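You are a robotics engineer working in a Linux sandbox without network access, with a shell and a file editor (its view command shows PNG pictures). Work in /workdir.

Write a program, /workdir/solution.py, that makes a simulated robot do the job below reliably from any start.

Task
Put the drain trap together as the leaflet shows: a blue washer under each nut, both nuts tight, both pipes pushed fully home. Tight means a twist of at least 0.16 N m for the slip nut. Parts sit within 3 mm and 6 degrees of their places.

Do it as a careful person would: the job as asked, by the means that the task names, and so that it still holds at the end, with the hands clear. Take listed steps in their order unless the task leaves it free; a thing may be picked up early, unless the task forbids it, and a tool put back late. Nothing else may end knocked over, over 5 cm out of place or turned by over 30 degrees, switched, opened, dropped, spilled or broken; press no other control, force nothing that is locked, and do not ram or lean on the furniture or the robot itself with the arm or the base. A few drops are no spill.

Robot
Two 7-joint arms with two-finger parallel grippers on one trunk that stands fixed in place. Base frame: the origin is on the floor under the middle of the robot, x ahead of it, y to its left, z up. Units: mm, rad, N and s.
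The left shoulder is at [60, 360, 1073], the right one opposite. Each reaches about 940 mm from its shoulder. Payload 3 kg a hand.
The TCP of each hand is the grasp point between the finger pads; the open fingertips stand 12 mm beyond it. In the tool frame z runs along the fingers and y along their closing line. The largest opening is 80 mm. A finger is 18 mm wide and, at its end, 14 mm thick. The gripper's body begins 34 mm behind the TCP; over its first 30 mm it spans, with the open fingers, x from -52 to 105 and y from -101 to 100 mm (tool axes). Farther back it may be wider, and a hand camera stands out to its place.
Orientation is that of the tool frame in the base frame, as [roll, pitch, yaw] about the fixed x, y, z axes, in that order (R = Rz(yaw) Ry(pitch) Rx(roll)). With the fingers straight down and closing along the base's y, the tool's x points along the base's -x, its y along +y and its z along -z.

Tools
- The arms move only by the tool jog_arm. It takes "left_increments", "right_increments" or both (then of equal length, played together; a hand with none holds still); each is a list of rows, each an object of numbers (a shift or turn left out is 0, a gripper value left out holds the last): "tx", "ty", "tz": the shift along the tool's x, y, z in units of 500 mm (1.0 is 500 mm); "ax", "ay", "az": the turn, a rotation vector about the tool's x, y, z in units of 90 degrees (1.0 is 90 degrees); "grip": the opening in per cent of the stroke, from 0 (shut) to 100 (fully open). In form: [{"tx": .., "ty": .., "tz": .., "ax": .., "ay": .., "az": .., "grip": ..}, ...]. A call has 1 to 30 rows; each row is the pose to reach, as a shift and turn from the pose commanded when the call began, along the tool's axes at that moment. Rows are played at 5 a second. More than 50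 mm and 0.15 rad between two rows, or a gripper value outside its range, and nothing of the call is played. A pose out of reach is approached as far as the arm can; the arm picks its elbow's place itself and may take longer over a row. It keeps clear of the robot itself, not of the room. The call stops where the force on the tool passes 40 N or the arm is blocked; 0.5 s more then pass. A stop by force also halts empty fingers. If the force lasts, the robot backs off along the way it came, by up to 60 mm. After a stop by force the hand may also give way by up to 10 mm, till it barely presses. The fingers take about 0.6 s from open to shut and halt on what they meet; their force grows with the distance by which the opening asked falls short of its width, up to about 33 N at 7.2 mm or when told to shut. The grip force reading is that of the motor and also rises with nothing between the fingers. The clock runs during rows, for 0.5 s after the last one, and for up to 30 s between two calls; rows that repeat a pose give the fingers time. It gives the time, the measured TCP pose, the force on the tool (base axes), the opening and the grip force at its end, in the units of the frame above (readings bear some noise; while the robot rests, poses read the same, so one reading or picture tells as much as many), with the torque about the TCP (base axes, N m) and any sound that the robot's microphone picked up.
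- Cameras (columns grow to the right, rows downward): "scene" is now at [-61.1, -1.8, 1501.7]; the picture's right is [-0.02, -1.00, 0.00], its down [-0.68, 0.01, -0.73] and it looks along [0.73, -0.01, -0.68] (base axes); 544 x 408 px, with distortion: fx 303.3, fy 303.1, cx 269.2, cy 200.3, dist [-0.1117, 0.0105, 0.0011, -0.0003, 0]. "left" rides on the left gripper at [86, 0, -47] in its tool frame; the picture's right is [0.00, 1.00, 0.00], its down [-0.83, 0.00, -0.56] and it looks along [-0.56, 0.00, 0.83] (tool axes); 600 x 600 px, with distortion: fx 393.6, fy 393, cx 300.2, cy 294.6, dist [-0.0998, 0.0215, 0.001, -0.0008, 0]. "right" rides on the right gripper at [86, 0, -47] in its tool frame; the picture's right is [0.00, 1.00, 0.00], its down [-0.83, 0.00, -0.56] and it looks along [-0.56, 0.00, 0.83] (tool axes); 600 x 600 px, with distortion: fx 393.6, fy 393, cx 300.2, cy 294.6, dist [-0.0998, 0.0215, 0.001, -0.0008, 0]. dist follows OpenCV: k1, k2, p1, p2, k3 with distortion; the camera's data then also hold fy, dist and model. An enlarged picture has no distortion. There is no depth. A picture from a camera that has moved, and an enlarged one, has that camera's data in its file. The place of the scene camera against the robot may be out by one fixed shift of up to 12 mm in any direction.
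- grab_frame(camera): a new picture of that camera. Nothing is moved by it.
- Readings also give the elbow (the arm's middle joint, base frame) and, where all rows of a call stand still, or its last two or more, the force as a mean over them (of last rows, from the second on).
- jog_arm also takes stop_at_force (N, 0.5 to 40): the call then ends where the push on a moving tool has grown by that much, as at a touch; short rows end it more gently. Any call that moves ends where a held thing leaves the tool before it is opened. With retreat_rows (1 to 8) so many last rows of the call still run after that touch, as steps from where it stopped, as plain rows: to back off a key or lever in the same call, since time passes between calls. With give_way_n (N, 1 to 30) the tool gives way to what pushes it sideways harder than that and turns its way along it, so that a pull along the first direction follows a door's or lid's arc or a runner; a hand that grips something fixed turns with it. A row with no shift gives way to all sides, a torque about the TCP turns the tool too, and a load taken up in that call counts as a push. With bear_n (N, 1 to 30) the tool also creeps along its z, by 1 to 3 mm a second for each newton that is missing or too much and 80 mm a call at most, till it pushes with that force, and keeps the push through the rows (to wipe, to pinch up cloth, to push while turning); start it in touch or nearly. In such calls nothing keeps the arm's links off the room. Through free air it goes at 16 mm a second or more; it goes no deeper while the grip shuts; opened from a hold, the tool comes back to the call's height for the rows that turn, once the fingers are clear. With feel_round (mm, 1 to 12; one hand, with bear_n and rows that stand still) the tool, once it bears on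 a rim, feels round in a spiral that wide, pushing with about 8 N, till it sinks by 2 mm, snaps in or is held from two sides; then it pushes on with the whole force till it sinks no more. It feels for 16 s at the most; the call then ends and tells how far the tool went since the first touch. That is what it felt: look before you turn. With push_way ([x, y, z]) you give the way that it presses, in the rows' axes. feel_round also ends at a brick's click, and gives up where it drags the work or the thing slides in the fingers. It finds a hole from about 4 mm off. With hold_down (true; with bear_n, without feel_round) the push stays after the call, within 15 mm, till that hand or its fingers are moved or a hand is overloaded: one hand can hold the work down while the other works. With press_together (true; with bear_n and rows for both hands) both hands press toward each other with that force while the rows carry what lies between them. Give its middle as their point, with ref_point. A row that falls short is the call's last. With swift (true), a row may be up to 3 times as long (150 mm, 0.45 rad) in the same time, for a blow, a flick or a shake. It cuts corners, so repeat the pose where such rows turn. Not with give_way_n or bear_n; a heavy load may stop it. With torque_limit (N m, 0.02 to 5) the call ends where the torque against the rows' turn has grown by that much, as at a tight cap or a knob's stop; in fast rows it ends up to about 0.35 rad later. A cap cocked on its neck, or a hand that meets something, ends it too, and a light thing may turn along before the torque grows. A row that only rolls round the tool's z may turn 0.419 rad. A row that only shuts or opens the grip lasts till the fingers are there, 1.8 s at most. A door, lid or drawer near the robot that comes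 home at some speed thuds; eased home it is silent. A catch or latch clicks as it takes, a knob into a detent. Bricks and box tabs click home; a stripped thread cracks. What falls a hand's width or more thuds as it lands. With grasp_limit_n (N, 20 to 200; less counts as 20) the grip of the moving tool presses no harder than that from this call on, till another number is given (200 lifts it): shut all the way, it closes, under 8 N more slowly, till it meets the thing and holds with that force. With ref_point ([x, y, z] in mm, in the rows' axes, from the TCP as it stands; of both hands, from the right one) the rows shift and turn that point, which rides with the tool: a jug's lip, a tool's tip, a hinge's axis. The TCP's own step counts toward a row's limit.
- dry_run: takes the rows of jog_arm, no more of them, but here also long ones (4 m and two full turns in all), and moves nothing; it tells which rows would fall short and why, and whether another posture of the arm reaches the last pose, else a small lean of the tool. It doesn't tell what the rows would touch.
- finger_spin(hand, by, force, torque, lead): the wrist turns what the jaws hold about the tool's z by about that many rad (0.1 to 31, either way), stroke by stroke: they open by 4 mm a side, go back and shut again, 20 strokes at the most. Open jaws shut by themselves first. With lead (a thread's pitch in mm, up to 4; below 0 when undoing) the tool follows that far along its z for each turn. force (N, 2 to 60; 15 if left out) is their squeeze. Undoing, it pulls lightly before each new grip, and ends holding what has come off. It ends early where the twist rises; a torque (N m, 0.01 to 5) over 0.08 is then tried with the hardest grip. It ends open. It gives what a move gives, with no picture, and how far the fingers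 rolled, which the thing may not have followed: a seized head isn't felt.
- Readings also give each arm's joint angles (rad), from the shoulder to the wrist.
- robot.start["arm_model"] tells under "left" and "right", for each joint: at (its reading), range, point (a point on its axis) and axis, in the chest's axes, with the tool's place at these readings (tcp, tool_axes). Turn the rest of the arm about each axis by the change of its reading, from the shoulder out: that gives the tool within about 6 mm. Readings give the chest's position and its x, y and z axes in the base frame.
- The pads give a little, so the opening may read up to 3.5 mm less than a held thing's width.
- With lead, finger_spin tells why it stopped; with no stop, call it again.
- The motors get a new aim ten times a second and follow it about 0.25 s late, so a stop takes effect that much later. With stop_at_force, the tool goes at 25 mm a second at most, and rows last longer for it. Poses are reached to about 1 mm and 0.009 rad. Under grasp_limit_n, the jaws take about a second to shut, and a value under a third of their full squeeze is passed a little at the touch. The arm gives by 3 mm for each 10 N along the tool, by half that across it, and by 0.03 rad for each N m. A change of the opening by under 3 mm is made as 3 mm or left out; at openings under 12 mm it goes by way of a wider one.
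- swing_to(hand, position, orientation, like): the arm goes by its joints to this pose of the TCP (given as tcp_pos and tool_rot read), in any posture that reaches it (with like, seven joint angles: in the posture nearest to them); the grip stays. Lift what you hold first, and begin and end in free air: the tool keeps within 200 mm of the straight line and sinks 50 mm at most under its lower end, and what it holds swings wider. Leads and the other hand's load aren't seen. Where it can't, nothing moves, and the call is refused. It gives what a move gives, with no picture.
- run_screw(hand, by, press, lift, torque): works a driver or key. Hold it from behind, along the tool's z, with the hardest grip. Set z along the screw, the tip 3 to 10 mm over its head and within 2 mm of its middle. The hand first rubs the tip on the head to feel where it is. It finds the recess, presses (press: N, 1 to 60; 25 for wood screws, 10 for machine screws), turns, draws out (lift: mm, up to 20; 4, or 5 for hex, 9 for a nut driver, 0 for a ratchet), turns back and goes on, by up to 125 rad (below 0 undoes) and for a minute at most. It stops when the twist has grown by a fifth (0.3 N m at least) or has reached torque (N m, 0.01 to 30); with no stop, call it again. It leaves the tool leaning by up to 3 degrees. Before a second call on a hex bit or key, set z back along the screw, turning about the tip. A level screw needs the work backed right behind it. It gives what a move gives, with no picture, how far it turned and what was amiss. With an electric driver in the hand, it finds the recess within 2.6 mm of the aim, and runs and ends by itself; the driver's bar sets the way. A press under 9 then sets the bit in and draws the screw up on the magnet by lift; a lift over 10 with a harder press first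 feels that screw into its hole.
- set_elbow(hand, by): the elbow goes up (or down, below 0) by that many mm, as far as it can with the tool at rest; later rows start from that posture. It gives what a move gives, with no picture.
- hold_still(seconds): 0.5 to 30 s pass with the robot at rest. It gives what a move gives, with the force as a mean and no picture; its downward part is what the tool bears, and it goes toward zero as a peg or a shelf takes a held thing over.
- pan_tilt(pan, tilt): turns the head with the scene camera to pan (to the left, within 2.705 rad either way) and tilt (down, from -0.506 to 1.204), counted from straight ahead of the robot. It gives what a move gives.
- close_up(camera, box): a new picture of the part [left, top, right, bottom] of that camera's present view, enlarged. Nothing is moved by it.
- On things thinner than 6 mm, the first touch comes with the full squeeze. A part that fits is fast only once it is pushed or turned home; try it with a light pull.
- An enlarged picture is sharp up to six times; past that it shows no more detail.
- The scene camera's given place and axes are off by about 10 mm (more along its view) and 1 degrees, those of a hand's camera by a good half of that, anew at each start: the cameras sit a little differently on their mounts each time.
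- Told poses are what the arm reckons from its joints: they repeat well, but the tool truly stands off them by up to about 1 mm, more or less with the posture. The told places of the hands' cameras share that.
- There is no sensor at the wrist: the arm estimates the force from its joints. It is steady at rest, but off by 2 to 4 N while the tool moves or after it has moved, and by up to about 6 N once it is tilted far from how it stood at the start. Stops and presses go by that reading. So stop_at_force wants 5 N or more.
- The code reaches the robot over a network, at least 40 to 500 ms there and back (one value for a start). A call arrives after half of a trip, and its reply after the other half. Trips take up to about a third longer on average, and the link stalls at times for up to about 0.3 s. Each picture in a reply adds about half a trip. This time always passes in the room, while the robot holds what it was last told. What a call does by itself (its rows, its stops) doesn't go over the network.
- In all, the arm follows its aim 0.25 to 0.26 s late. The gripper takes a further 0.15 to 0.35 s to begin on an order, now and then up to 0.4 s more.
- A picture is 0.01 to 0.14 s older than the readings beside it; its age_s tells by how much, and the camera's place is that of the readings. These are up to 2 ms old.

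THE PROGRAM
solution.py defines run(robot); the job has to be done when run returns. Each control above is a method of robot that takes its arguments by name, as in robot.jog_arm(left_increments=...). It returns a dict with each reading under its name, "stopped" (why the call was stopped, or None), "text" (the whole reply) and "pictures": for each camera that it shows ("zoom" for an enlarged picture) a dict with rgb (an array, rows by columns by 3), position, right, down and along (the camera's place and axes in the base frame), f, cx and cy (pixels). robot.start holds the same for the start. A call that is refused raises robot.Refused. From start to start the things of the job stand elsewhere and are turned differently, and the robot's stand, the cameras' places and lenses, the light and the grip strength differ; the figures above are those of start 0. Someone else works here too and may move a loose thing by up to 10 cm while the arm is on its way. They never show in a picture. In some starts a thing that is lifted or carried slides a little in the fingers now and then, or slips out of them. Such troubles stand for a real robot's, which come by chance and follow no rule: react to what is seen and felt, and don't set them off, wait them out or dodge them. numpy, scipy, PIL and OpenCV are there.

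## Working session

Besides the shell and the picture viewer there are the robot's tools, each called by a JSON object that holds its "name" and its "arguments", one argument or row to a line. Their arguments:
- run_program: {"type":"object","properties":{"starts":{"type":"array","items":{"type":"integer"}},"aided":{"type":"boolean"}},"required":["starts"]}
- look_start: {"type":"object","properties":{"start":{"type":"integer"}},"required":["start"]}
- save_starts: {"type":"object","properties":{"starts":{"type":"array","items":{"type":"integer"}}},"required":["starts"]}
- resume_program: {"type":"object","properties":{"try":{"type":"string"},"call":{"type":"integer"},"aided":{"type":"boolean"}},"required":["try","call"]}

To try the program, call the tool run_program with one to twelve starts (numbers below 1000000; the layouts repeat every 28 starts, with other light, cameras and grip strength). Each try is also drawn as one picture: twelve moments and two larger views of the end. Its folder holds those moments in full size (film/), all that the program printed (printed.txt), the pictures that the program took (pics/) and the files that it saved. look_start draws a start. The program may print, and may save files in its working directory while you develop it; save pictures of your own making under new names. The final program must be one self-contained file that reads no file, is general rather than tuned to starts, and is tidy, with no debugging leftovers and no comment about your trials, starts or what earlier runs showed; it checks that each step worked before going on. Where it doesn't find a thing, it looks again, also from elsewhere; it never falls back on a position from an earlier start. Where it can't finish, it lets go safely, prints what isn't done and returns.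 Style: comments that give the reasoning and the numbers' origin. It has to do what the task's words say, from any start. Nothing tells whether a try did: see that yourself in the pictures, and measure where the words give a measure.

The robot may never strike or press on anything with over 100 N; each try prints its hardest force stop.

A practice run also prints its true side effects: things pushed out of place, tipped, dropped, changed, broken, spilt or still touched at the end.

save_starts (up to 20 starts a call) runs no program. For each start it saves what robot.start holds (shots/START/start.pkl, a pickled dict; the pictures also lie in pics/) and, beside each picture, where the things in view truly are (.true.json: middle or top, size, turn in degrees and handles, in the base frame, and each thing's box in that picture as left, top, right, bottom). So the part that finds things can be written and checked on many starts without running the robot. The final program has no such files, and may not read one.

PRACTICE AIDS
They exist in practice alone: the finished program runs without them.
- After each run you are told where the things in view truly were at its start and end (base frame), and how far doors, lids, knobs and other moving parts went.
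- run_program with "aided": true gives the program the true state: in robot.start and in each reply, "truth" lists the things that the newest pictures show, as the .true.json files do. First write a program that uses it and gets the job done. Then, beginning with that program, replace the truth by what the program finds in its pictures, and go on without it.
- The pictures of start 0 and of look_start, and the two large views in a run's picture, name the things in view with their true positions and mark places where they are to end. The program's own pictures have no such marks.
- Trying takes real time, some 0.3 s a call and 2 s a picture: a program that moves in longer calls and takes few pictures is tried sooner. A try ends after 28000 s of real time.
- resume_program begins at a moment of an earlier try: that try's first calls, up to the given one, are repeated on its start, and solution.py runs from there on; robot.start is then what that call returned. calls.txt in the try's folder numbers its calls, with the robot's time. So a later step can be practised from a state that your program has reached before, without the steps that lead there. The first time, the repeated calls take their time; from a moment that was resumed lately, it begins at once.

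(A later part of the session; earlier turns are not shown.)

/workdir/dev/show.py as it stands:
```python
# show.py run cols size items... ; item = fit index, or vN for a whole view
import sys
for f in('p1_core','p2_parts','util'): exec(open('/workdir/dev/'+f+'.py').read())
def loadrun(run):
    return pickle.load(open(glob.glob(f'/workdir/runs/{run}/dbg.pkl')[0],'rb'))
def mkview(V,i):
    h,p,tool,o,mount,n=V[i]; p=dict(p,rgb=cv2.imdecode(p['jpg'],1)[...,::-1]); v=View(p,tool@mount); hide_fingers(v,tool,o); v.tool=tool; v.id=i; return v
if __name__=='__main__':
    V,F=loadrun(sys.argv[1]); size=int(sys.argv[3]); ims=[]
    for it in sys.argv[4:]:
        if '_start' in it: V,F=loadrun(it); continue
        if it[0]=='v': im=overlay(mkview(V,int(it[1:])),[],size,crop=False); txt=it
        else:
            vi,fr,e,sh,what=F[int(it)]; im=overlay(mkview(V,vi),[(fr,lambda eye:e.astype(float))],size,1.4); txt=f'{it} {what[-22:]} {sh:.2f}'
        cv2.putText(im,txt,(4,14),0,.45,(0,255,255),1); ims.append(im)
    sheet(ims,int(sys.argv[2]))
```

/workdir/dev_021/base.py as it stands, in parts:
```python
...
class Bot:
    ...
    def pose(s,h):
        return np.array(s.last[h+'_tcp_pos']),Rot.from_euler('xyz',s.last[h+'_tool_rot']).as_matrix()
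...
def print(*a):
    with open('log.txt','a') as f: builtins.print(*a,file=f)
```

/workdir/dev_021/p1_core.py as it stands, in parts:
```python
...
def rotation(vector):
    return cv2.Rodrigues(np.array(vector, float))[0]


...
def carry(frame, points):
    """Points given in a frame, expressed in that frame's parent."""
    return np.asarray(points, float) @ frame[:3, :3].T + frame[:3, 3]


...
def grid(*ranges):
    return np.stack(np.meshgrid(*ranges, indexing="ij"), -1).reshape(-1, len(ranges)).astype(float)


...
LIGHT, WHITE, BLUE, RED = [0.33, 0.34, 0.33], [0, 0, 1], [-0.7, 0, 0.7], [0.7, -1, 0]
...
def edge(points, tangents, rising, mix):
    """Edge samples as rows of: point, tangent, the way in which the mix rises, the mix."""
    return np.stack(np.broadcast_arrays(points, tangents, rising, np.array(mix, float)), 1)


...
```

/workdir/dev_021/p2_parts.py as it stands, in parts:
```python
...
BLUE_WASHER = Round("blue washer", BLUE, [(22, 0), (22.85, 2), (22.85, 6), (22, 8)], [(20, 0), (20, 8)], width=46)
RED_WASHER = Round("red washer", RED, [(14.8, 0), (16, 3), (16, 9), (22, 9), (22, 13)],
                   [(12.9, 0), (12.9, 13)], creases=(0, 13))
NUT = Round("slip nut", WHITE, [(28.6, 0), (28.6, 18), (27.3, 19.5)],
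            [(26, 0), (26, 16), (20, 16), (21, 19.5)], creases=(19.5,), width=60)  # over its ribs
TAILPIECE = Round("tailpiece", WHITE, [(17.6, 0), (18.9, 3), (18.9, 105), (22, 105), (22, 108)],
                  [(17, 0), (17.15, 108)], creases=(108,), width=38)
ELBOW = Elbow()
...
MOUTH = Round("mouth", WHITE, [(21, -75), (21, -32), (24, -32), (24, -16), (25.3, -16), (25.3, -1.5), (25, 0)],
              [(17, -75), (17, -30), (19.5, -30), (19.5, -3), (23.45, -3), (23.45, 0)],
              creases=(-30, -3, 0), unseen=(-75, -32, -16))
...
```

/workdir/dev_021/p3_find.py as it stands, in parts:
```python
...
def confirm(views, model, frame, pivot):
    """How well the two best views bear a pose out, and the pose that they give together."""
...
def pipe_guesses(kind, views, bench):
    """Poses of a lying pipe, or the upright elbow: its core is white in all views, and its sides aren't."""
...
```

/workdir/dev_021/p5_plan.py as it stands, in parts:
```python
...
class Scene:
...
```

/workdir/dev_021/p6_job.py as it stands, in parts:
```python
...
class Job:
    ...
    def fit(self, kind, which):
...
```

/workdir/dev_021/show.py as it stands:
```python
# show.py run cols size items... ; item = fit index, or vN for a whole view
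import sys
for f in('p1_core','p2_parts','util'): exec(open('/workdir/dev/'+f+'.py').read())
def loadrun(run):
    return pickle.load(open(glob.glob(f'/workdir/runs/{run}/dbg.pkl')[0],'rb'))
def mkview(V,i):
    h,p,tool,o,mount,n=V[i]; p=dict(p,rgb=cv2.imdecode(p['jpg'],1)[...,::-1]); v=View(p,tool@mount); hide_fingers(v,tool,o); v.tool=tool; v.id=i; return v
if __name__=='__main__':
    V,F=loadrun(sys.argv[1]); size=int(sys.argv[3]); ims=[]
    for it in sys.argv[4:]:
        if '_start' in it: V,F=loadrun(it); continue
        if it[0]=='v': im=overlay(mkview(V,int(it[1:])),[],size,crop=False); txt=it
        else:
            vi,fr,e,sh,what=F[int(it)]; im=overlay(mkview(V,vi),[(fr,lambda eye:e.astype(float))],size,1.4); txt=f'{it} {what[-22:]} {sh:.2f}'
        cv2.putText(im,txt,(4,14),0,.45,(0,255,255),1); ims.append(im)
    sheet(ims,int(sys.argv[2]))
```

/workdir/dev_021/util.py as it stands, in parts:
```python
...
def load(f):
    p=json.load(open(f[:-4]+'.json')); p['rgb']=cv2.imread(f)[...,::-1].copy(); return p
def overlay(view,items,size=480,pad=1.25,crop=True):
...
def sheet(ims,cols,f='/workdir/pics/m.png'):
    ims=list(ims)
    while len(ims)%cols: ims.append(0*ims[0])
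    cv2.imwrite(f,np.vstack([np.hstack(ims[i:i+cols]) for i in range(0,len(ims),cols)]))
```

{"name": "run_program", "arguments": {
  "starts": [3,4,5,7,8,11,12,13,14,15,20,22],
  "aided": true
}}

```text
start 3: the program ran to its end; ended at 730 s after 488 calls; force stops 0; side effects: none; picture: runs/022_start3/film.png
truly, at the start (base frame, mm): slip washer middle [668.0, 125.0, 770.0], turned -90.0 degrees; slip washer middle [668.0, -95.0, 770.0], turned -90.0 degrees; flanged tailpiece middle [829.0, 264.0, 812.0], turned -7.0 degrees; outlet elbow middle [813.0, -185.0, 815.0], turned -90.0 degrees; flange washer middle [600.0, 47.0, 764.0], turned -31.0 degrees; slip nut middle [678.0, 225.0, 768.0], turned -90.0 degrees; slip nut middle [701.0, -187.0, 768.0], turned -77.0 degrees; trap bend middle [793.0, 15.0, 832.0], turned -90.0 degrees; trap board middle [743.0, 15.0, 789.0], turned -90.0 degrees
truly, at the end (base frame, mm): slip washer middle [668.0, 125.0, 770.0], turned -90.0 degrees; slip washer middle [668.0, -95.0, 770.0], turned -90.0 degrees; flanged tailpiece middle [836.0, 339.0, 761.0], turned 0.0 degrees; outlet elbow middle [819.0, -140.0, 777.0], turned -108.0 degrees; flange washer middle [850.0, 65.0, 764.0], turned 4.0 degrees; slip nut middle [678.0, 225.0, 768.0], turned -90.0 degrees; slip nut middle [733.0, -119.0, 768.0], turned -30.0 degrees; trap bend middle [793.0, 15.0, 832.0], turned -90.0 degrees; trap board middle [743.0, 15.0, 789.0], turned -90.0 degrees; drain trap leaflet middle [1110.0, -46.0, 873.0], turned -87.0 degrees

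start 4: the program ran to its end; ended at 696 s after 475 calls; force stops 0; side effects: slip nut inlet on the floor; picture: runs/022_start4/film.png
truly, at the start (base frame, mm): slip washer middle [668.0, 225.0, 770.0], turned -90.0 degrees; slip washer middle [668.0, 5.0, 770.0], turned -90.0 degrees; flanged tailpiece middle [779.0, 346.0, 812.0], turned 169.0 degrees; outlet elbow middle [813.0, -85.0, 815.0], turned -90.0 degrees; flange washer middle [602.0, 62.0, 764.0], turned 162.0 degrees; slip nut middle [631.0, 297.0, 768.0], turned 105.0 degrees; slip nut middle [735.0, -14.0, 768.0], turned -89.0 degrees
truly, at the end (base frame, mm): slip washer middle [668.0, 225.0, 770.0], turned -90.0 degrees; slip washer middle [668.0, 5.0, 770.0], turned -90.0 degrees; flanged tailpiece middle [773.0, 274.0, 779.0], turned 177.0 degrees; outlet elbow middle [639.0, -122.0, 777.0], turned -72.0 degrees; flange washer middle [635.0, 140.0, 764.0], turned 18.0 degrees; slip nut middle [735.0, -13.0, 768.0], turned -89.0 degrees

start 5: the program ran to its end; ended at 443 s after 445 calls; force stops 0; side effects: none; picture: runs/022_start5/film.png
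truly, at the start (base frame, mm): slip washer middle [668.0, 175.0, 770.0], turned -90.0 degrees; slip washer middle [668.0, -45.0, 770.0], turned -90.0 degrees; flanged tailpiece middle [748.0, 211.0, 812.0], turned 96.0 degrees; outlet elbow middle [813.0, -135.0, 815.0], turned -90.0 degrees; flange washer middle [684.0, 74.0, 764.0], turned -147.0 degrees; slip nut middle [583.0, 166.0, 764.0], turned 111.0 degrees; slip nut middle [701.0, -142.0, 768.0], turned -81.0 degrees; trap bend middle [793.0, 65.0, 832.0], turned -90.0 degrees; trap board middle [743.0, 65.0, 789.0], turned -90.0 degrees
truly, at the end (base frame, mm): slip washer middle [670.0, 175.0, 770.0], turned -90.0 degrees; slip washer middle [668.0, -45.0, 770.0], turned -90.0 degrees; flanged tailpiece middle [748.0, 211.0, 812.0], turned 95.0 degrees; outlet elbow middle [769.0, -107.0, 777.0], turned -47.0 degrees; flange washer middle [789.0, 109.0, 904.0], turned -152.0 degrees; slip nut middle [730.0, 59.0, 768.0], turned 100.0 degrees; slip nut middle [689.0, -145.0, 768.0], turned -80.0 degrees; trap bend middle [793.0, 65.0, 832.0], turned -90.0 degrees; trap board middle [743.0, 65.0, 789.0], turned -90.0 degrees

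start 7: the program ran to its end; ended at 480 s after 450 calls; force stops 0; side effects: none; picture: runs/022_start7/film.png
truly, at the start (base frame, mm): slip washer middle [668.0, 175.0, 770.0], turned -90.0 degrees; slip washer middle [668.0, -45.0, 770.0], turned -90.0 degrees; flanged tailpiece middle [852.0, 272.0, 812.0], turned 83.0 degrees; outlet elbow middle [813.0, -135.0, 815.0], turned -90.0 degrees; flange washer middle [580.0, 140.0, 755.0], turned 79.0 degrees; slip nut middle [678.0, 275.0, 768.0], turned -90.0 degrees; slip nut middle [689.0, 29.0, 768.0], turned 169.0 degrees
truly, at the end (base frame, mm): slip washer middle [670.0, 175.0, 770.0], turned -90.0 degrees; slip washer middle [668.0, -45.0, 770.0], turned -90.0 degrees; flanged tailpiece middle [850.0, 267.0, 812.0], turned 69.0 degrees; outlet elbow middle [760.0, -99.0, 777.0], turned -45.0 degrees; flange washer middle [789.0, 110.0, 904.0], turned -131.0 degrees; slip nut middle [674.0, 69.0, 780.0], turned -31.0 degrees; slip nut middle [688.0, 28.0, 768.0], turned 169.0 degrees; trap bend middle [793.0, 65.0, 832.0], turned -90.0 degrees; drain trap leaflet middle [1023.0, -40.0, 873.0], turned -90.0 degrees; trap board middle [743.0, 65.0, 789.0], turned -90.0 degrees

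start 8: the program ran to its end; ended at 416 s after 435 calls; force stops 0; side effects: none; picture: runs/022_start8/film.png
truly, at the start (base frame, mm): slip washer middle [668.0, 225.0, 770.0], turned -90.0 degrees; slip washer middle [668.0, 5.0, 770.0], turned -90.0 degrees; flanged tailpiece middle [755.0, 314.0, 812.0], turned 119.0 degrees; outlet elbow middle [813.0, -85.0, 815.0], turned -90.0 degrees; flange washer middle [654.0, 82.0, 764.0], turned -123.0 degrees; slip nut middle [582.0, 251.0, 763.0], turned 68.0 degrees; slip nut middle [745.0, -87.0, 768.0], turned 75.0 degrees; trap bend middle [793.0, 115.0, 832.0], turned -90.0 degrees; trap board middle [743.0, 115.0, 789.0], turned -90.0 degrees
truly, at the end (base frame, mm): slip washer middle [667.0, 231.0, 770.0], turned -100.0 degrees; slip washer middle [718.0, 121.0, 762.0], turned -101.0 degrees; flanged tailpiece middle [755.0, 314.0, 812.0], turned 119.0 degrees; outlet elbow middle [819.0, -42.0, 777.0], turned -104.0 degrees; flange washer middle [734.0, 71.0, 764.0], turned -120.0 degrees; slip nut middle [700.0, 181.0, 768.0], turned 103.0 degrees; slip nut middle [745.0, -87.0, 768.0], turned 83.0 degrees; trap bend middle [793.0, 115.0, 832.0], turned -90.0 degrees; drain trap leaflet middle [1042.0, -8.0, 873.0], turned -80.0 degrees; trap board middle [743.0, 115.0, 789.0], turned -90.0 degrees
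the red washer is no longer where it was seen

start 11: the program ran to its end; ended at 520 s after 445 calls; force stops 0; side effects: none; picture: runs/022_start11/film.png
truly, at the start (base frame, mm): slip washer middle [668.0, 125.0, 770.0], turned -90.0 degrees; slip washer middle [668.0, -95.0, 770.0], turned -90.0 degrees; flanged tailpiece middle [841.0, 159.0, 812.0], turned -62.0 degrees; outlet elbow middle [813.0, -185.0, 815.0], turned -90.0 degrees; flange washer middle [666.0, 54.0, 764.0], turned -169.0 degrees; slip nut middle [594.0, 232.0, 768.0], turned 64.0 degrees; slip nut middle [684.0, -208.0, 768.0], turned 156.0 degrees; trap bend middle [793.0, 15.0, 832.0], turned -90.0 degrees
truly, at the end (base frame, mm): slip washer middle [668.0, 125.0, 770.0], turned -90.0 degrees; slip washer middle [670.0, -96.0, 770.0], turned -90.0 degrees; flanged tailpiece middle [831.0, 155.0, 812.0], turned -67.0 degrees; outlet elbow middle [763.0, -152.0, 777.0], turned -41.0 degrees; flange washer middle [788.0, 59.0, 904.0], turned -160.0 degrees; slip nut middle [693.0, 27.0, 768.0], turned 124.0 degrees; slip nut middle [684.0, -208.0, 768.0], turned 156.0 degrees; trap bend middle [793.0, 15.0, 832.0], turned -90.0 degrees; trap board middle [743.0, 15.0, 789.0], turned -90.0 degrees

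start 12: the program ran to its end; ended at 1218 s after 540 calls; force stops 0; side effects: none; picture: runs/022_start12/film.png
truly, at the start (base frame, mm): slip washer middle [668.0, 75.0, 770.0], turned -90.0 degrees; slip washer middle [668.0, -145.0, 770.0], turned -90.0 degrees; flanged tailpiece middle [836.0, 245.0, 794.0], turned -28.0 degrees; outlet elbow middle [813.0, -235.0, 815.0], turned -90.0 degrees; flange washer middle [687.0, -18.0, 764.0], turned 169.0 degrees; slip nut middle [678.0, 175.0, 768.0], turned -90.0 degrees; slip nut middle [738.0, -156.0, 768.0], turned -98.0 degrees; trap bend middle [793.0, -35.0, 832.0], turned -90.0 degrees; trap board middle [743.0, -35.0, 789.0], turned -90.0 degrees
truly, at the end (base frame, mm): slip washer middle [668.0, 75.0, 770.0], turned -90.0 degrees; slip washer middle [635.0, -147.0, 767.0], turned -66.0 degrees; flanged tailpiece middle [830.0, 211.0, 812.0], turned -30.0 degrees; outlet elbow middle [801.0, -197.0, 784.0], turned -87.0 degrees; flange washer middle [697.0, -3.0, 764.0], turned 133.0 degrees; slip nut middle [678.0, 175.0, 768.0], turned -90.0 degrees; slip nut middle [631.0, -117.0, 777.0], turned -139.0 degrees

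start 13: the program ran to its end; ended at 450 s after 445 calls; force stops 0; side effects: none; picture: runs/022_start13/film.png
truly, at the start (base frame, mm): slip washer middle [668.0, 175.0, 770.0], turned -90.0 degrees; slip washer middle [668.0, -45.0, 770.0], turned -90.0 degrees; flanged tailpiece middle [715.0, 314.0, 812.0], turned -139.0 degrees; outlet elbow middle [813.0, -135.0, 815.0], turned -90.0 degrees; flange washer middle [697.0, 83.0, 764.0], turned 76.0 degrees; slip nut middle [599.0, 187.0, 768.0], turned -96.0 degrees; slip nut middle [739.0, -159.0, 768.0], turned 151.0 degrees; trap bend middle [793.0, 65.0, 832.0], turned -90.0 degrees
truly, at the end (base frame, mm): slip washer middle [668.0, 175.0, 770.0], turned -90.0 degrees; slip washer middle [669.0, -45.0, 770.0], turned -90.0 degrees; flanged tailpiece middle [728.0, 285.0, 812.0], turned -142.0 degrees; outlet elbow middle [782.0, -81.0, 777.0], turned -17.0 degrees; flange washer middle [796.0, 112.0, 904.0], turned 52.0 degrees; slip nut middle [725.0, 72.0, 768.0], turned -116.0 degrees; slip nut middle [736.0, -162.0, 768.0], turned 151.0 degrees; trap bend middle [793.0, 65.0, 832.0], turned -90.0 degrees; drain trap leaflet middle [1074.0, -94.0, 873.0], turned -89.0 degrees; trap board middle [743.0, 65.0, 789.0], turned -90.0 degrees

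start 14: the program ran to its end; ended at 1233 s after 530 calls; force stops 0; side effects: none; picture: runs/022_start14/film.png
truly, at the start (base frame, mm): slip washer middle [668.0, 125.0, 770.0], turned -90.0 degrees; slip washer middle [668.0, -95.0, 770.0], turned -90.0 degrees; flanged tailpiece middle [771.0, 152.0, 812.0], turned 60.0 degrees; outlet elbow middle [813.0, -185.0, 815.0], turned -90.0 degrees; flange washer middle [666.0, 60.0, 764.0], turned -172.0 degrees; slip nut middle [678.0, 225.0, 768.0], turned -90.0 degrees; slip nut middle [730.0, -202.0, 768.0], turned -111.0 degrees
truly, at the end (base frame, mm): slip washer middle [668.0, 125.0, 770.0], turned -90.0 degrees; slip washer middle [708.0, 18.0, 762.0], turned -43.0 degrees; flanged tailpiece middle [772.0, 153.0, 812.0], turned 60.0 degrees; outlet elbow middle [800.0, -147.0, 786.0], turned -99.0 degrees; flange washer middle [671.0, 62.0, 764.0], turned -23.0 degrees; slip nut middle [678.0, 225.0, 768.0], turned -90.0 degrees; slip nut middle [645.0, -158.0, 768.0], turned -115.0 degrees
the slip nut is no longer where it was seen

start 15: the program ran to its end; ended at 560 s after 454 calls; force stops 0; side effects: slip washer outlet on the floor; picture: runs/022_start15/film.png
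truly, at the start (base frame, mm): slip washer middle [668.0, 125.0, 770.0], turned -90.0 degrees; slip washer middle [668.0, -95.0, 770.0], turned -90.0 degrees; flanged tailpiece middle [766.0, 303.0, 794.0], turned -79.0 degrees; outlet elbow middle [813.0, -185.0, 815.0], turned -90.0 degrees; flange washer middle [621.0, -14.0, 764.0], turned 72.0 degrees; slip nut middle [654.0, 210.0, 768.0], turned 27.0 degrees; slip nut middle [712.0, -198.0, 768.0], turned 167.0 degrees; trap bend middle [793.0, 15.0, 832.0], turned -90.0 degrees; trap board middle [743.0, 15.0, 789.0], turned -90.0 degrees
truly, at the end (base frame, mm): slip washer middle [668.0, 125.0, 770.0], turned -90.0 degrees; flanged tailpiece middle [776.0, 263.0, 812.0], turned -75.0 degrees; outlet elbow middle [776.0, -147.0, 777.0], turned -39.0 degrees; flange washer middle [795.0, 60.0, 902.0], turned 86.0 degrees; slip nut middle [698.0, 195.0, 768.0], turned 28.0 degrees; slip nut middle [704.0, -201.0, 768.0], turned 166.0 degrees
the slip nut is no longer where it was seen

start 20: the program ran to its end; ended at 1131 s after 523 calls; force stops 0; side effects: none; picture: runs/022_start20/film.png
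truly, at the start (base frame, mm): slip washer middle [668.0, 25.0, 770.0], turned -90.0 degrees; slip washer middle [668.0, -195.0, 770.0], turned -90.0 degrees; flanged tailpiece middle [722.0, 203.0, 794.0], turned -166.0 degrees; outlet elbow middle [813.0, -285.0, 815.0], turned -90.0 degrees; flange washer middle [628.0, -96.0, 764.0], turned -80.0 degrees; slip nut middle [619.0, 105.0, 768.0], turned 104.0 degrees; slip nut middle [732.0, -274.0, 768.0], turned 9.0 degrees; trap bend middle [793.0, -85.0, 832.0], turned -90.0 degrees; trap board middle [743.0, -85.0, 789.0], turned -90.0 degrees
truly, at the end (base frame, mm): slip washer middle [670.0, 26.0, 770.0], turned -90.0 degrees; slip washer middle [668.0, -195.0, 770.0], turned -90.0 degrees; flanged tailpiece middle [746.0, 120.0, 812.0], turned -172.0 degrees; outlet elbow middle [787.0, -257.0, 781.0], turned -33.0 degrees; flange washer middle [794.0, -36.0, 902.0], turned -86.0 degrees; slip nut middle [729.0, -50.0, 768.0], turned 110.0 degrees; slip nut middle [732.0, -274.0, 768.0], turned 9.0 degrees

start 22: the program ran to its end; ended at 815 s after 520 calls; force stops 0; side effects: none; picture: runs/022_start22/film.png
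truly, at the start (base frame, mm): slip washer middle [668.0, 25.0, 770.0], turned -90.0 degrees; slip washer middle [668.0, -195.0, 770.0], turned -90.0 degrees; flanged tailpiece middle [768.0, 83.0, 812.0], turned 79.0 degrees; outlet elbow middle [813.0, -285.0, 815.0], turned -90.0 degrees; flange washer middle [579.0, -109.0, 754.0], turned -54.0 degrees; slip nut middle [602.0, 129.0, 768.0], turned 165.0 degrees; slip nut middle [741.0, -222.0, 768.0], turned 12.0 degrees; trap bend middle [793.0, -85.0, 832.0], turned -90.0 degrees; trap board middle [743.0, -85.0, 789.0], turned -90.0 degrees
truly, at the end (base frame, mm): slip washer middle [669.0, 25.0, 770.0], turned -90.0 degrees; slip washer middle [668.0, -195.0, 770.0], turned -90.0 degrees; flanged tailpiece middle [753.0, 28.0, 778.0], turned -9.0 degrees; outlet elbow middle [727.0, -259.0, 791.0], turned -37.0 degrees; flange washer middle [726.0, -109.0, 764.0], turned -101.0 degrees; slip nut middle [708.0, -49.0, 768.0], turned -37.0 degrees; slip nut middle [740.0, -223.0, 768.0], turned 12.0 degrees; trap bend middle [793.0, -85.0, 832.0], turned -90.0 degrees; drain trap leaflet middle [1018.0, -311.0, 873.0], turned -89.0 degrees; trap board middle [743.0, -85.0, 789.0], turned -90.0 degrees
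```

```bash
cd /workdir/runs; for s in 3 4 20; do echo start $s "(yaw -180..160)"; grep MAP 022_start$s/log.txt > /tmp/m$s; done; paste /tmp/m20 /tmp/m3 /tmp/m4; python3 - <<'EOF'
import pickle,collections,re
o=pickle.load(open('022_start3/dry.pkl','rb'))
for e in o[::9]: print(e)
EOF
for s in 3 4 5 7 8 11 12 13 14 15 20 22; do echo "== $s" $(grep DROP 022_start$s/log.txt | sed 's/DROP//'); python3 - $s <<'EOF'
import sys,re
L=open(f'022_start{sys.argv[1]}/log.txt').read().split('\n')
i=max(i for i,l in enumerate(L) if l.startswith('find_parts'))
out=[]
for l in L[i+1:i+8]:
    m=re.match(r'\s+([a-z ]+) \[(.*)\] \[(.*)\]',l)
    if m:
        a=[float(x) for x in m[3].split()]
        out.append(m[1][:4]+('' if a[2]>.99 else str([round(float(x)) for x in m[2].split()])+str(a)))
print('   ',len(out),' '.join(out))
EOF
done
```

```text
start 3 (yaw -180..160)
start 4 (yaw -180..160)
start 20 (yaw -180..160)
MAP l  -80 x#............++#x	MAP l  -80 ###..........+++#x	MAP l  -80 x###.........#+++x
MAP l  -70 x#............+.#x	MAP l  -70 ###..........++.##	MAP l  -70 ####.........#+++#
MAP l  -60 x#............+.xx	MAP l  -60 ###..........++.##	MAP l  -60 ####.........#+.+#
MAP l  -50 x+............+.xx	MAP l  -50 ###..........++.xx	MAP l  -50 x###.........#+..#
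MAP l   50 .....#####+.......	MAP l   50 ....########......	MAP l   50 ....#########.....
MAP l   60 .....######.......	MAP l   60 ....########......	MAP l   60 ....#########.....
MAP l   70 .....######.......	MAP l   70 ....########......	MAP l   70 ....#########.....
MAP l   80 .....######.......	MAP l   80 ....+###x###......	MAP l   80 ....####x####.....
MAP r  -80 xx+++#.........###	MAP r  -80 xx+++#..........##	MAP r  -80 xx#++............#
MAP r  -70 #x+++#.........###	MAP r  -70 ##+.+#..........##	MAP r  -70 x##.++...........#
MAP r  -60 ##+.+#.........###	MAP r  -60 ##+.+#.........+##	MAP r  -60 xx#.++..........+#
MAP r  -50 x#+.+#.........###	MAP r  -50 xx..+#.........+##	MAP r  -50 xxx.++...........#
MAP r   50 ......#########...	MAP r   50 ......+########...	MAP r   50 ........######+...
MAP r   60 ......#########...	MAP r   60 ......+########...	MAP r   60 .......+######+...
MAP r   70 ......#########...	MAP r   70 .......########...	MAP r   70 ........######+...
MAP r   80 ......###xx####...	MAP r   80 .......###x####...	MAP r   80 ........##x###....
('left', -80, 160, 'left hand would fall short: row 9, 10 (row 9: joint 1 at its end (1 is at the shoulder); short by 50.0 mm and 4.433 rad; another posture of the arm reaches the last pose)')
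== 3 tailpiece 4 11 outlet elbow 7 10 red washer 12 13 slip nut 2 12 slip nut 8 10 blue washer 3 10
    7 blue blue tail[835, 339, 762][-0.01, 1.0, 0.03] slip[733, -119, 768][0.01, -0.01, -1.0] red  slip outl[831, -132, 777][0.3, 0.95, 0.0]
== 4 tailpiece 5 12 outlet elbow 7 10 red washer 12 13 slip nut 2 12 slip nut 12 15 blue washer 3 10
    6 blue blue tail[772, 272, 781][-0.06, -1.0, 0.05] outl[644, -109, 778][-0.31, 0.95, 0.0] red [635, 139, 766][0.0, -0.0, -1.0] slip
== 5 tailpiece 4 10 outlet elbow 7 10 red washer 10 11 slip nut 2 16 slip nut 13 16 blue washer 4 11
    7 blue blue outl[755, -109, 778][-0.74, -0.68, -0.02] tail slip red [789, 109, 903][0.33, 0.1, 0.94] slip
== 7 tailpiece 4 11 outlet elbow 7 10 red washer 26 28 slip nut 2 13 slip nut 14 18 blue washer 4 11
    7 blue blue outl[748, -102, 775][-0.72, -0.7, -0.0] slip[675, 69, 778][0.13, -0.39, -0.91] tail red [790, 109, 903][0.31, -0.01, 0.95] slip
== 8 tailpiece 4 11 outlet elbow 7 10 slip nut 11 12 slip nut 2 11 blue washer 10 12
    7 blue blue red  slip[699, 180, 769][-0.0, 0.02, -1.0] tail slip outl[831, -36, 778][0.97, -0.23, 0.01]
== 11 tailpiece 5 12 outlet elbow 7 10 red washer 11 12 slip nut 2 13 slip nut 15 19 blue washer 4 12
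    7 blue blue slip[693, 27, 768][0.0, -0.0, -1.0] outl[749, -156, 777][-0.65, -0.76, -0.01] tail slip red [788, 59, 905][0.39, 0.05, 0.92]
== 12 tailpiece 5 12 outlet elbow 7 10 red washer 10 11 slip nut 2 12 slip nut 7 9 blue washer 3 10
    6 blue red  slip[631, -117, 776][0.21, -0.23, -0.95] tail blue[634, -147, 766][-0.21, -0.02, 0.98] slip
== 13 tailpiece 5 12 outlet elbow 7 10 red washer 10 11 slip nut 2 12 slip nut 12 15 blue washer 5 15
    7 outl[768, -87, 777][-0.96, 0.29, 0.01] blue blue tail red [796, 112, 903][-0.27, -0.19, 0.94] slip slip
== 14 tailpiece 4 10 outlet elbow 7 10 red washer 10 11 slip nut 2 12 blue washer 11 13
    6 blue blue tail slip red [672, 62, 764][0.0, -0.0, -1.0] slip
== 15 tailpiece 5 13 outlet elbow 7 10 red washer 12 13 slip nut 2 11 blue washer 10 12
    6 outl[762, -148, 777][-0.77, 0.63, -0.01] blue red  tail slip slip
== 20 tailpiece 5 13 outlet elbow 7 10 red washer 11 12 slip nut 2 12 slip nut 13 16 blue washer 4 14
    7 blue outl[775, -263, 787][-0.45, -0.84, 0.3] blue tail red [794, -36, 902][-0.03, -0.13, 0.99] slip slip
== 22 tailpiece 4 11 outlet elbow 7 10 red washer 25 27 slip nut 2 13 slip nut 14 17 blue washer 3 10
    7 blue red  blue tail[753, 28, 778][-0.35, -0.94, 0.04] slip[708, -49, 768][-0.0, 0.0, -1.0] outl[716, -262, 783][-0.62, -0.77, -0.11] slip[742, -222, 766][-0.11, 0.0, 0.99]
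```

```bash
cd /workdir/dev; cat > lastv.py <<'EOF'
import sys
exec(open('show.py').read().split("if __name__")[0])
ims=[]
for s in sys.argv[2:]:
    V,F=loadrun(f'{sys.argv[1]}_start{s}')
    y0=[15,65,65,15,115,65,-85,65,115,-35,15,15,-35,65,15,15,-85,15,65,115,-85,15,-85,15,115,15,15,65][int(s)%28]
    i=max(i for i,v in enumerate(V) if v[0]=='right' and abs(v[2][0,3]-763)<8 and v[2][2,3]>1080)
    v=mkview(V,i); P=grid([620,860],[y0-280,y0+60],[758]); e=edge(P,X,Y,WHITE)
    im=overlay(v,[(pose(),lambda eye:e)],320,1.0); cv2.putText(im,s,(4,14),0,.5,(0,255,255),1); ims.append(im)
sheet(ims,4)
EOF
python3 lastv.py 022 3 4 5 7 8 11 12 13 14 15 20 22
```

```text
(no output)
```

View /workdir/pics/m.png

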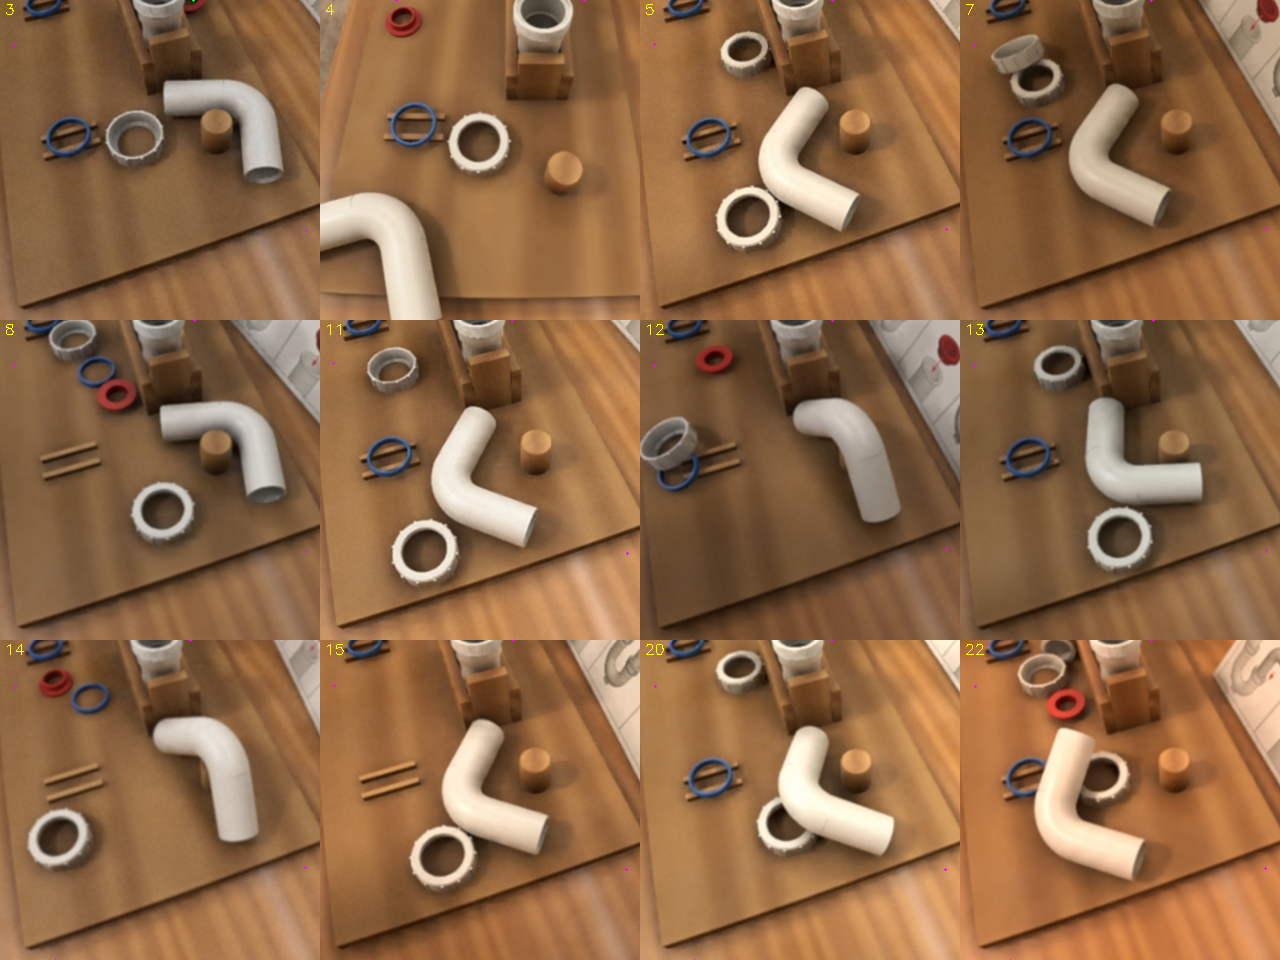

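```bash
cd /workdir/dev; cat > tf2.py <<'EOF'
import sys,time,re
exec(open('show.py').read().split("if __name__")[0])
for f in('p3_find','p4_arms','p5_plan'): exec(open(f+'.py').read())
KIND={k.name:k for k in(MOUTH,BLUE_WASHER,RED_WASHER,NUT,TAILPIECE,ELBOW)}
def getrun(run):
    V,F=loadrun(run); L=open(f'../runs/{run}/log.txt').read()
    m=re.findall(r'bench .*array\(\[(.*?)\]\), array\(\[(.*?)\]',L)[0]
    sc=Scene(pose(eval(m[0]),rotation(np.radians(eval(m[1])))))
    ids=[eval(x) for x in re.findall(r'find_parts (\[.*?\])',L)]
    return V,sc,ids
if __name__=='__main__':
  for run in('022_start12','022_start14'):
    V,sc,ids=getrun(run); views=[mkview(V,i) for i in [i for i in ids if len(i)==6][-1]]
    for g in pipe_guesses(ELBOW,views,sc.bench):
        print(carry(g,ELBOW.middle),g[:3,0],end=' ')
        for loose,re_ in (([6,6,6,8,8,8],(9,7,5,4)),([15]*3+[25]*3,(16,16,12,12,9,7,5,4)),([15]*3+[25]*3,(24,20,16,12,9,7,5,4))):
            f,sh=fit(views,ELBOW.edges,g,loose,re_,ELBOW.middle); print('| %.2f %.2f'%(sh,confirm(views,ELBOW.edges,f,ELBOW.middle)[0]),end=' ')
        print(carry(f,ELBOW.middle),f[:3,1])
EOF
python3 tf2.py
```

```text
[ 945.52 -346.71  776.05] [0.98 0.17 0.  ] | 0.14 0.00 | 0.18 0.00 | 0.18 0.00 [ 956.99 -344.47  779.75] [-0.32  0.33  0.89]
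[ 816.11 -201.6   776.05] [-0.87  0.5   0.  ] | 0.16 0.00 | 0.21 0.00 | 0.67 1.99 [ 803.2  -194.87  796.6 ] [-0.95 -0.24  0.21]
[ 928.89 -321.14  776.05] [ 0.77 -0.64  0.  ] | 0.21 0.00 | 0.18 0.00 | 0.20 0.00 [ 923.54 -318.1   779.3 ] [ 0.25 -0.2   0.95]
[ 928.53 -316.91  776.05] [0.64 0.77 0.  ] | 0.22 0.00 | 0.21 0.00 | 0.20 0.00 [ 924.64 -315.47  778.48] [-0.27  0.18 -0.95]
[ 942.05 -344.27  776.05] [-0.17  0.98  0.  ] | 0.15 0.00 | 0.17 0.00 | 0.20 0.00 [ 953.78 -342.29  778.53] [ 0.33 -0.36 -0.87]
[ 817.21 -205.69  776.05] [-0.5  -0.87  0.  ] | 0.16 0.00 | 0.29 1.86 | 0.67 1.99 [ 804.14 -198.77  796.65] [ 0.95  0.24 -0.21]
[ 932.67 -312.92  758.05] [-0.64  0.77  0.  ] | 0.15 0.00 | 0.14 0.00 | 0.16 0.00 [ 936.58 -296.46  754.58] [ 0.13 -0.03  0.99]
[ 828.11 -201.61  758.05] [-0.87  0.5   0.  ] | 0.17 0.00 | 0.67 1.99 | 0.67 2.00 [ 803.2  -194.88  796.61] [-0.95 -0.24  0.21]
[950.41   1.81 758.05] [-0.17 -0.98  0.  ] | 0.16 0.00 | 0.17 0.00 | 0.17 0.00 [960.84   6.11 765.73] [ 0.15 -0.37  0.92]
[ 936.52 -321.52  758.05] [ 0.64 -0.77  0.  ] | 0.14 0.00 | 0.21 0.00 | 0.21 0.00 [ 922.78 -318.28  778.34] [ 0.31 -0.15  0.94]
[ 945.52 -351.75  758.05] [ 0.98 -0.17  0.  ] | 0.22 0.00 | 0.17 0.00 | 0.18 0.00 [ 946.5  -356.01  762.68] [0.49 0.25 0.83]
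[ 936.9  -317.29  758.05] [0.77 0.64 0.  ] | 0.15 0.00 | 0.23 0.00 | 0.23 0.00 [ 923.96 -314.78  777.49] [-0.31  0.14 -0.94]
[ 943.09 -348.27  758.05] [0.17 0.98 0.  ] | 0.20 0.00 | 0.19 0.00 | 0.18 0.00 [ 944.61 -353.02  761.25] [-0.45 -0.24 -0.86]
[ 932.29 -317.14  758.05] [-0.77 -0.64  0.  ] | 0.14 0.00 | 0.14 0.00 | 0.12 0.00 [ 937.14 -309.12  743.14] [-0.17 -0.1  -0.98]
[ 829.21 -205.71  758.05] [-0.5  -0.87  0.  ] | 0.15 0.00 | 0.31 1.97 | 0.67 2.00 [ 804.16 -198.77  796.65] [ 0.95  0.24 -0.21]
[953.89   4.24 758.05] [ 0.98 -0.17  0.  ] | 0.15 0.00 | 0.16 0.00 | 0.17 0.00 [964.45   8.42 765.29] [-0.15  0.37 -0.92]
[ 974.65 -367.26  827.05] [ 1. -0.  0.] | 0.14 0.00 | 0.23 0.00 | 0.23 0.00 [ 972.28 -372.67  798.49] [ 0.23  0.96 -0.14]
[767.55 -17.34 827.05] [0.64 0.77 0.  ] | 0.12 0.00 | 0.13 0.00 | 0.14 0.00 [770.16 -19.7  816.66] [-0.84  0.55 -0.04]
[775.01 -81.5  827.05] [-0.34  0.94  0.  ] | 0.16 0.00 | 0.19 0.00 | 0.22 0.00 [781.62 -96.73 818.38] [-0.96  0.03 -0.26]
[1022.43 -367.31  827.05] [-1.  0.  0.] | 0.17 0.00 | 0.18 0.00 | 0.15 0.00 [1021.21 -360.91  819.53] [ 0.15 -0.99  0.04]
[798.3   19.22 827.05] [-0.64 -0.77  0.  ] | 0.15 0.00 | 0.13 0.00 | 0.13 0.00 [803.11  10.69 822.06] [ 0.75 -0.62  0.22]
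[762.71 -40.59 827.05] [ 0.34 -0.94  0.  ] | 0.12 0.00 | 0.13 0.00 | 0.14 0.00 [773.86 -40.12 794.8 ] [ 0.79 -0.16 -0.59]
[ 974.95 -244.46  774.63] [0.98 0.17 0.  ] | 0.11 0.00 | 0.19 0.00 | 0.23 0.00 [ 973.16 -242.52  792.1 ] [-0.26  0.54  0.8 ]
[ 815.42 -178.14  774.63] [-0.17  0.98  0.  ] | 0.12 0.00 | 0.13 0.00 | 0.18 0.00 [ 811.8  -160.9   787.69] [-0.84  0.01  0.55]
[ 817.32 -147.59  774.63] [-0.87  0.5   0.  ] | 0.21 0.00 | 0.65 1.97 | 0.64 1.97 [ 806.51 -145.45  798.04] [-0.9  -0.22  0.37]
[996.8   86.51 774.63] [-0.98 -0.17  0.  ] | 0.14 0.00 | 0.13 0.00 | 0.13 0.00 [1004.05   93.47  769.15] [0.04 0.08 1.  ]
[995.24  84.07 774.63] [-0.17 -0.98  0.  ] | 0.18 0.00 | 0.21 0.00 | 0.23 0.00 [1003.06   90.15  782.17] [-0.07 -0.13  0.99]
[988.29  76.07 774.63] [ 0.17 -0.98  0.  ] | 0.16 0.00 | 0.24 0.00 | 0.22 0.00 [990.1   73.08 775.79] [ 0.37 -0.32  0.88]
[990.72  79.55 774.63] [0.98 0.17 0.  ] | 0.17 0.00 | 0.24 0.00 | 0.24 0.00 [992.42  77.99 774.07] [-0.42  0.29 -0.86]
[ 971.47 -242.03  774.63] [-0.17  0.98  0.  ] | 0.15 0.00 | 0.20 0.00 | 0.21 0.00 [ 971.25 -239.68  789.34] [ 0.26 -0.56 -0.79]
[ 812.99 -181.62  774.63] [-0.98 -0.17  0.  ] | 0.12 0.00 | 0.14 0.00 | 0.14 0.00 [ 806.7  -165.86  790.91] [ 0.51 -0.06 -0.86]
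[ 818.42 -151.69  774.63] [-0.5  -0.87  0.  ] | 0.21 0.00 | 0.67 1.95 | 0.66 1.95 [ 807.33 -149.2   797.87] [ 0.9   0.22 -0.37]
[1000.28   84.08  774.63] [ 0.17 -0.98  0.  ] | 0.15 0.00 | 0.14 0.00 | 0.15 0.00 [1012.27   93.19  765.91] [-0.07 -0.13 -0.99]
[998.72  86.51 774.63] [ 0.98 -0.17  0.  ] | 0.20 0.00 | 0.22 0.00 | 0.23 0.00 [1008.38   91.54  781.34] [ 0.1   0.06 -0.99]
[ 990.82 -251.94  756.63] [0.94 0.34 0.  ] | 0.13 0.00 | 0.14 0.00 | 0.19 0.00 [ 984.69 -247.82  771.2 ] [0.01 0.3  0.96]
[993.84  73.33 756.63] [-0.64  0.77  0.  ] | 0.14 0.00 | 0.15 0.00 | 0.16 0.00 [996.64  59.49 743.56] [ 0.42 -0.11  0.9 ]
[ 997.69 -242.9   756.63] [-0.77 -0.64  0.  ] | 0.13 0.00 | 0.15 0.00 | 0.15 0.00 [1003.83 -235.79  750.24] [ 0.03 -0.07  1.  ]
[ 998.06 -243.27  756.63] [-0.64 -0.77  0.  ] | 0.13 0.00 | 0.14 0.00 | 0.16 0.00 [1004.09 -239.1   762.58] [-0.37  0.18  0.91]
[ 983.45 -215.93  756.63] [-0.17 -0.98  0.  ] | 0.24 0.00 | 0.28 0.00 | 0.28 0.00 [ 982.52 -212.78  755.35] [ 0.14 -0.14  0.98]
[1002.38   61.54  756.63] [ 0.87 -0.5   0.  ] | 0.17 0.00 | 0.24 0.00 | 0.25 0.00 [997.28  57.26 766.63] [0.44 0.18 0.88]
[1001.28   65.63  756.63] [0.5  0.87 0.  ] | 0.22 0.00 | 0.25 0.00 | 0.24 0.00 [996.16  60.98 766.9 ] [-0.44 -0.18 -0.88]
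[ 986.97 -250.15  756.63] [-0.34  0.94  0.  ] | 0.12 0.00 | 0.18 0.00 | 0.20 0.00 [ 981.92 -244.4   770.45] [-0.03 -0.3  -0.95]
[993.47  69.1  756.63] [-0.77 -0.64  0.  ] | 0.14 0.00 | 0.26 0.00 | 0.25 0.00 [1004.64   67.07  743.1 ] [-0.7   0.08 -0.71]
[1001.92 -243.27  756.63] [ 0.64 -0.77  0.  ] | 0.14 0.00 | 0.16 0.00 | 0.13 0.00 [1007.58 -239.44  754.99] [ 0.19 -0.15 -0.97]
[1002.29 -242.9   756.63] [ 0.77 -0.64  0.  ] | 0.12 0.00 | 0.16 0.00 | 0.15 0.00 [1009.22 -242.42  760.65] [ 0.4  -0.37 -0.84]
[ 986.93 -213.5   756.63] [ 0.98 -0.17  0.  ] | 0.24 0.00 | 0.25 0.00 | 0.25 0.00 [ 985.29 -209.93  755.25] [-0.13  0.12 -0.98]
[768.44  32.57 825.63] [0.64 0.77 0.  ] | 0.15 0.00 | 0.14 0.00 | 0.16 0.00 [768.86  29.96 815.09] [-0.92  0.36  0.17]
[ 999.95 -261.65  825.63] [-0.5   0.87  0.  ] | 0.14 0.00 | 0.14 0.00 | 0.15 0.00 [1008.95 -243.    817.58] [-0.84 -0.24 -0.49]
[804.54 -41.05 825.63] [-0.87  0.5   0.  ] | 0.16 0.00 | 0.15 0.00 | 0.17 0.00 [803.58 -35.11 834.11] [-0.5  -0.86 -0.05]
[802.07  66.25 825.63] [-0.77 -0.64  0.  ] | 0.18 0.00 | 0.16 0.00 | 0.18 0.00 [810.48  69.18 815.19] [ 0.75 -0.63  0.18]
[ 976.03 -220.29  825.63] [ 0.5  -0.87  0.  ] | 0.21 0.00 | 0.22 0.00 | 0.20 0.00 [ 985.99 -221.83  805.51] [ 0.92  0.17 -0.36]
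[767.14 -17.18 825.63] [ 0.87 -0.5   0.  ] | 0.17 0.00 | 0.18 0.00 | 0.18 0.00 [760.36  -3.83 833.72] [0.48 0.85 0.21]
```

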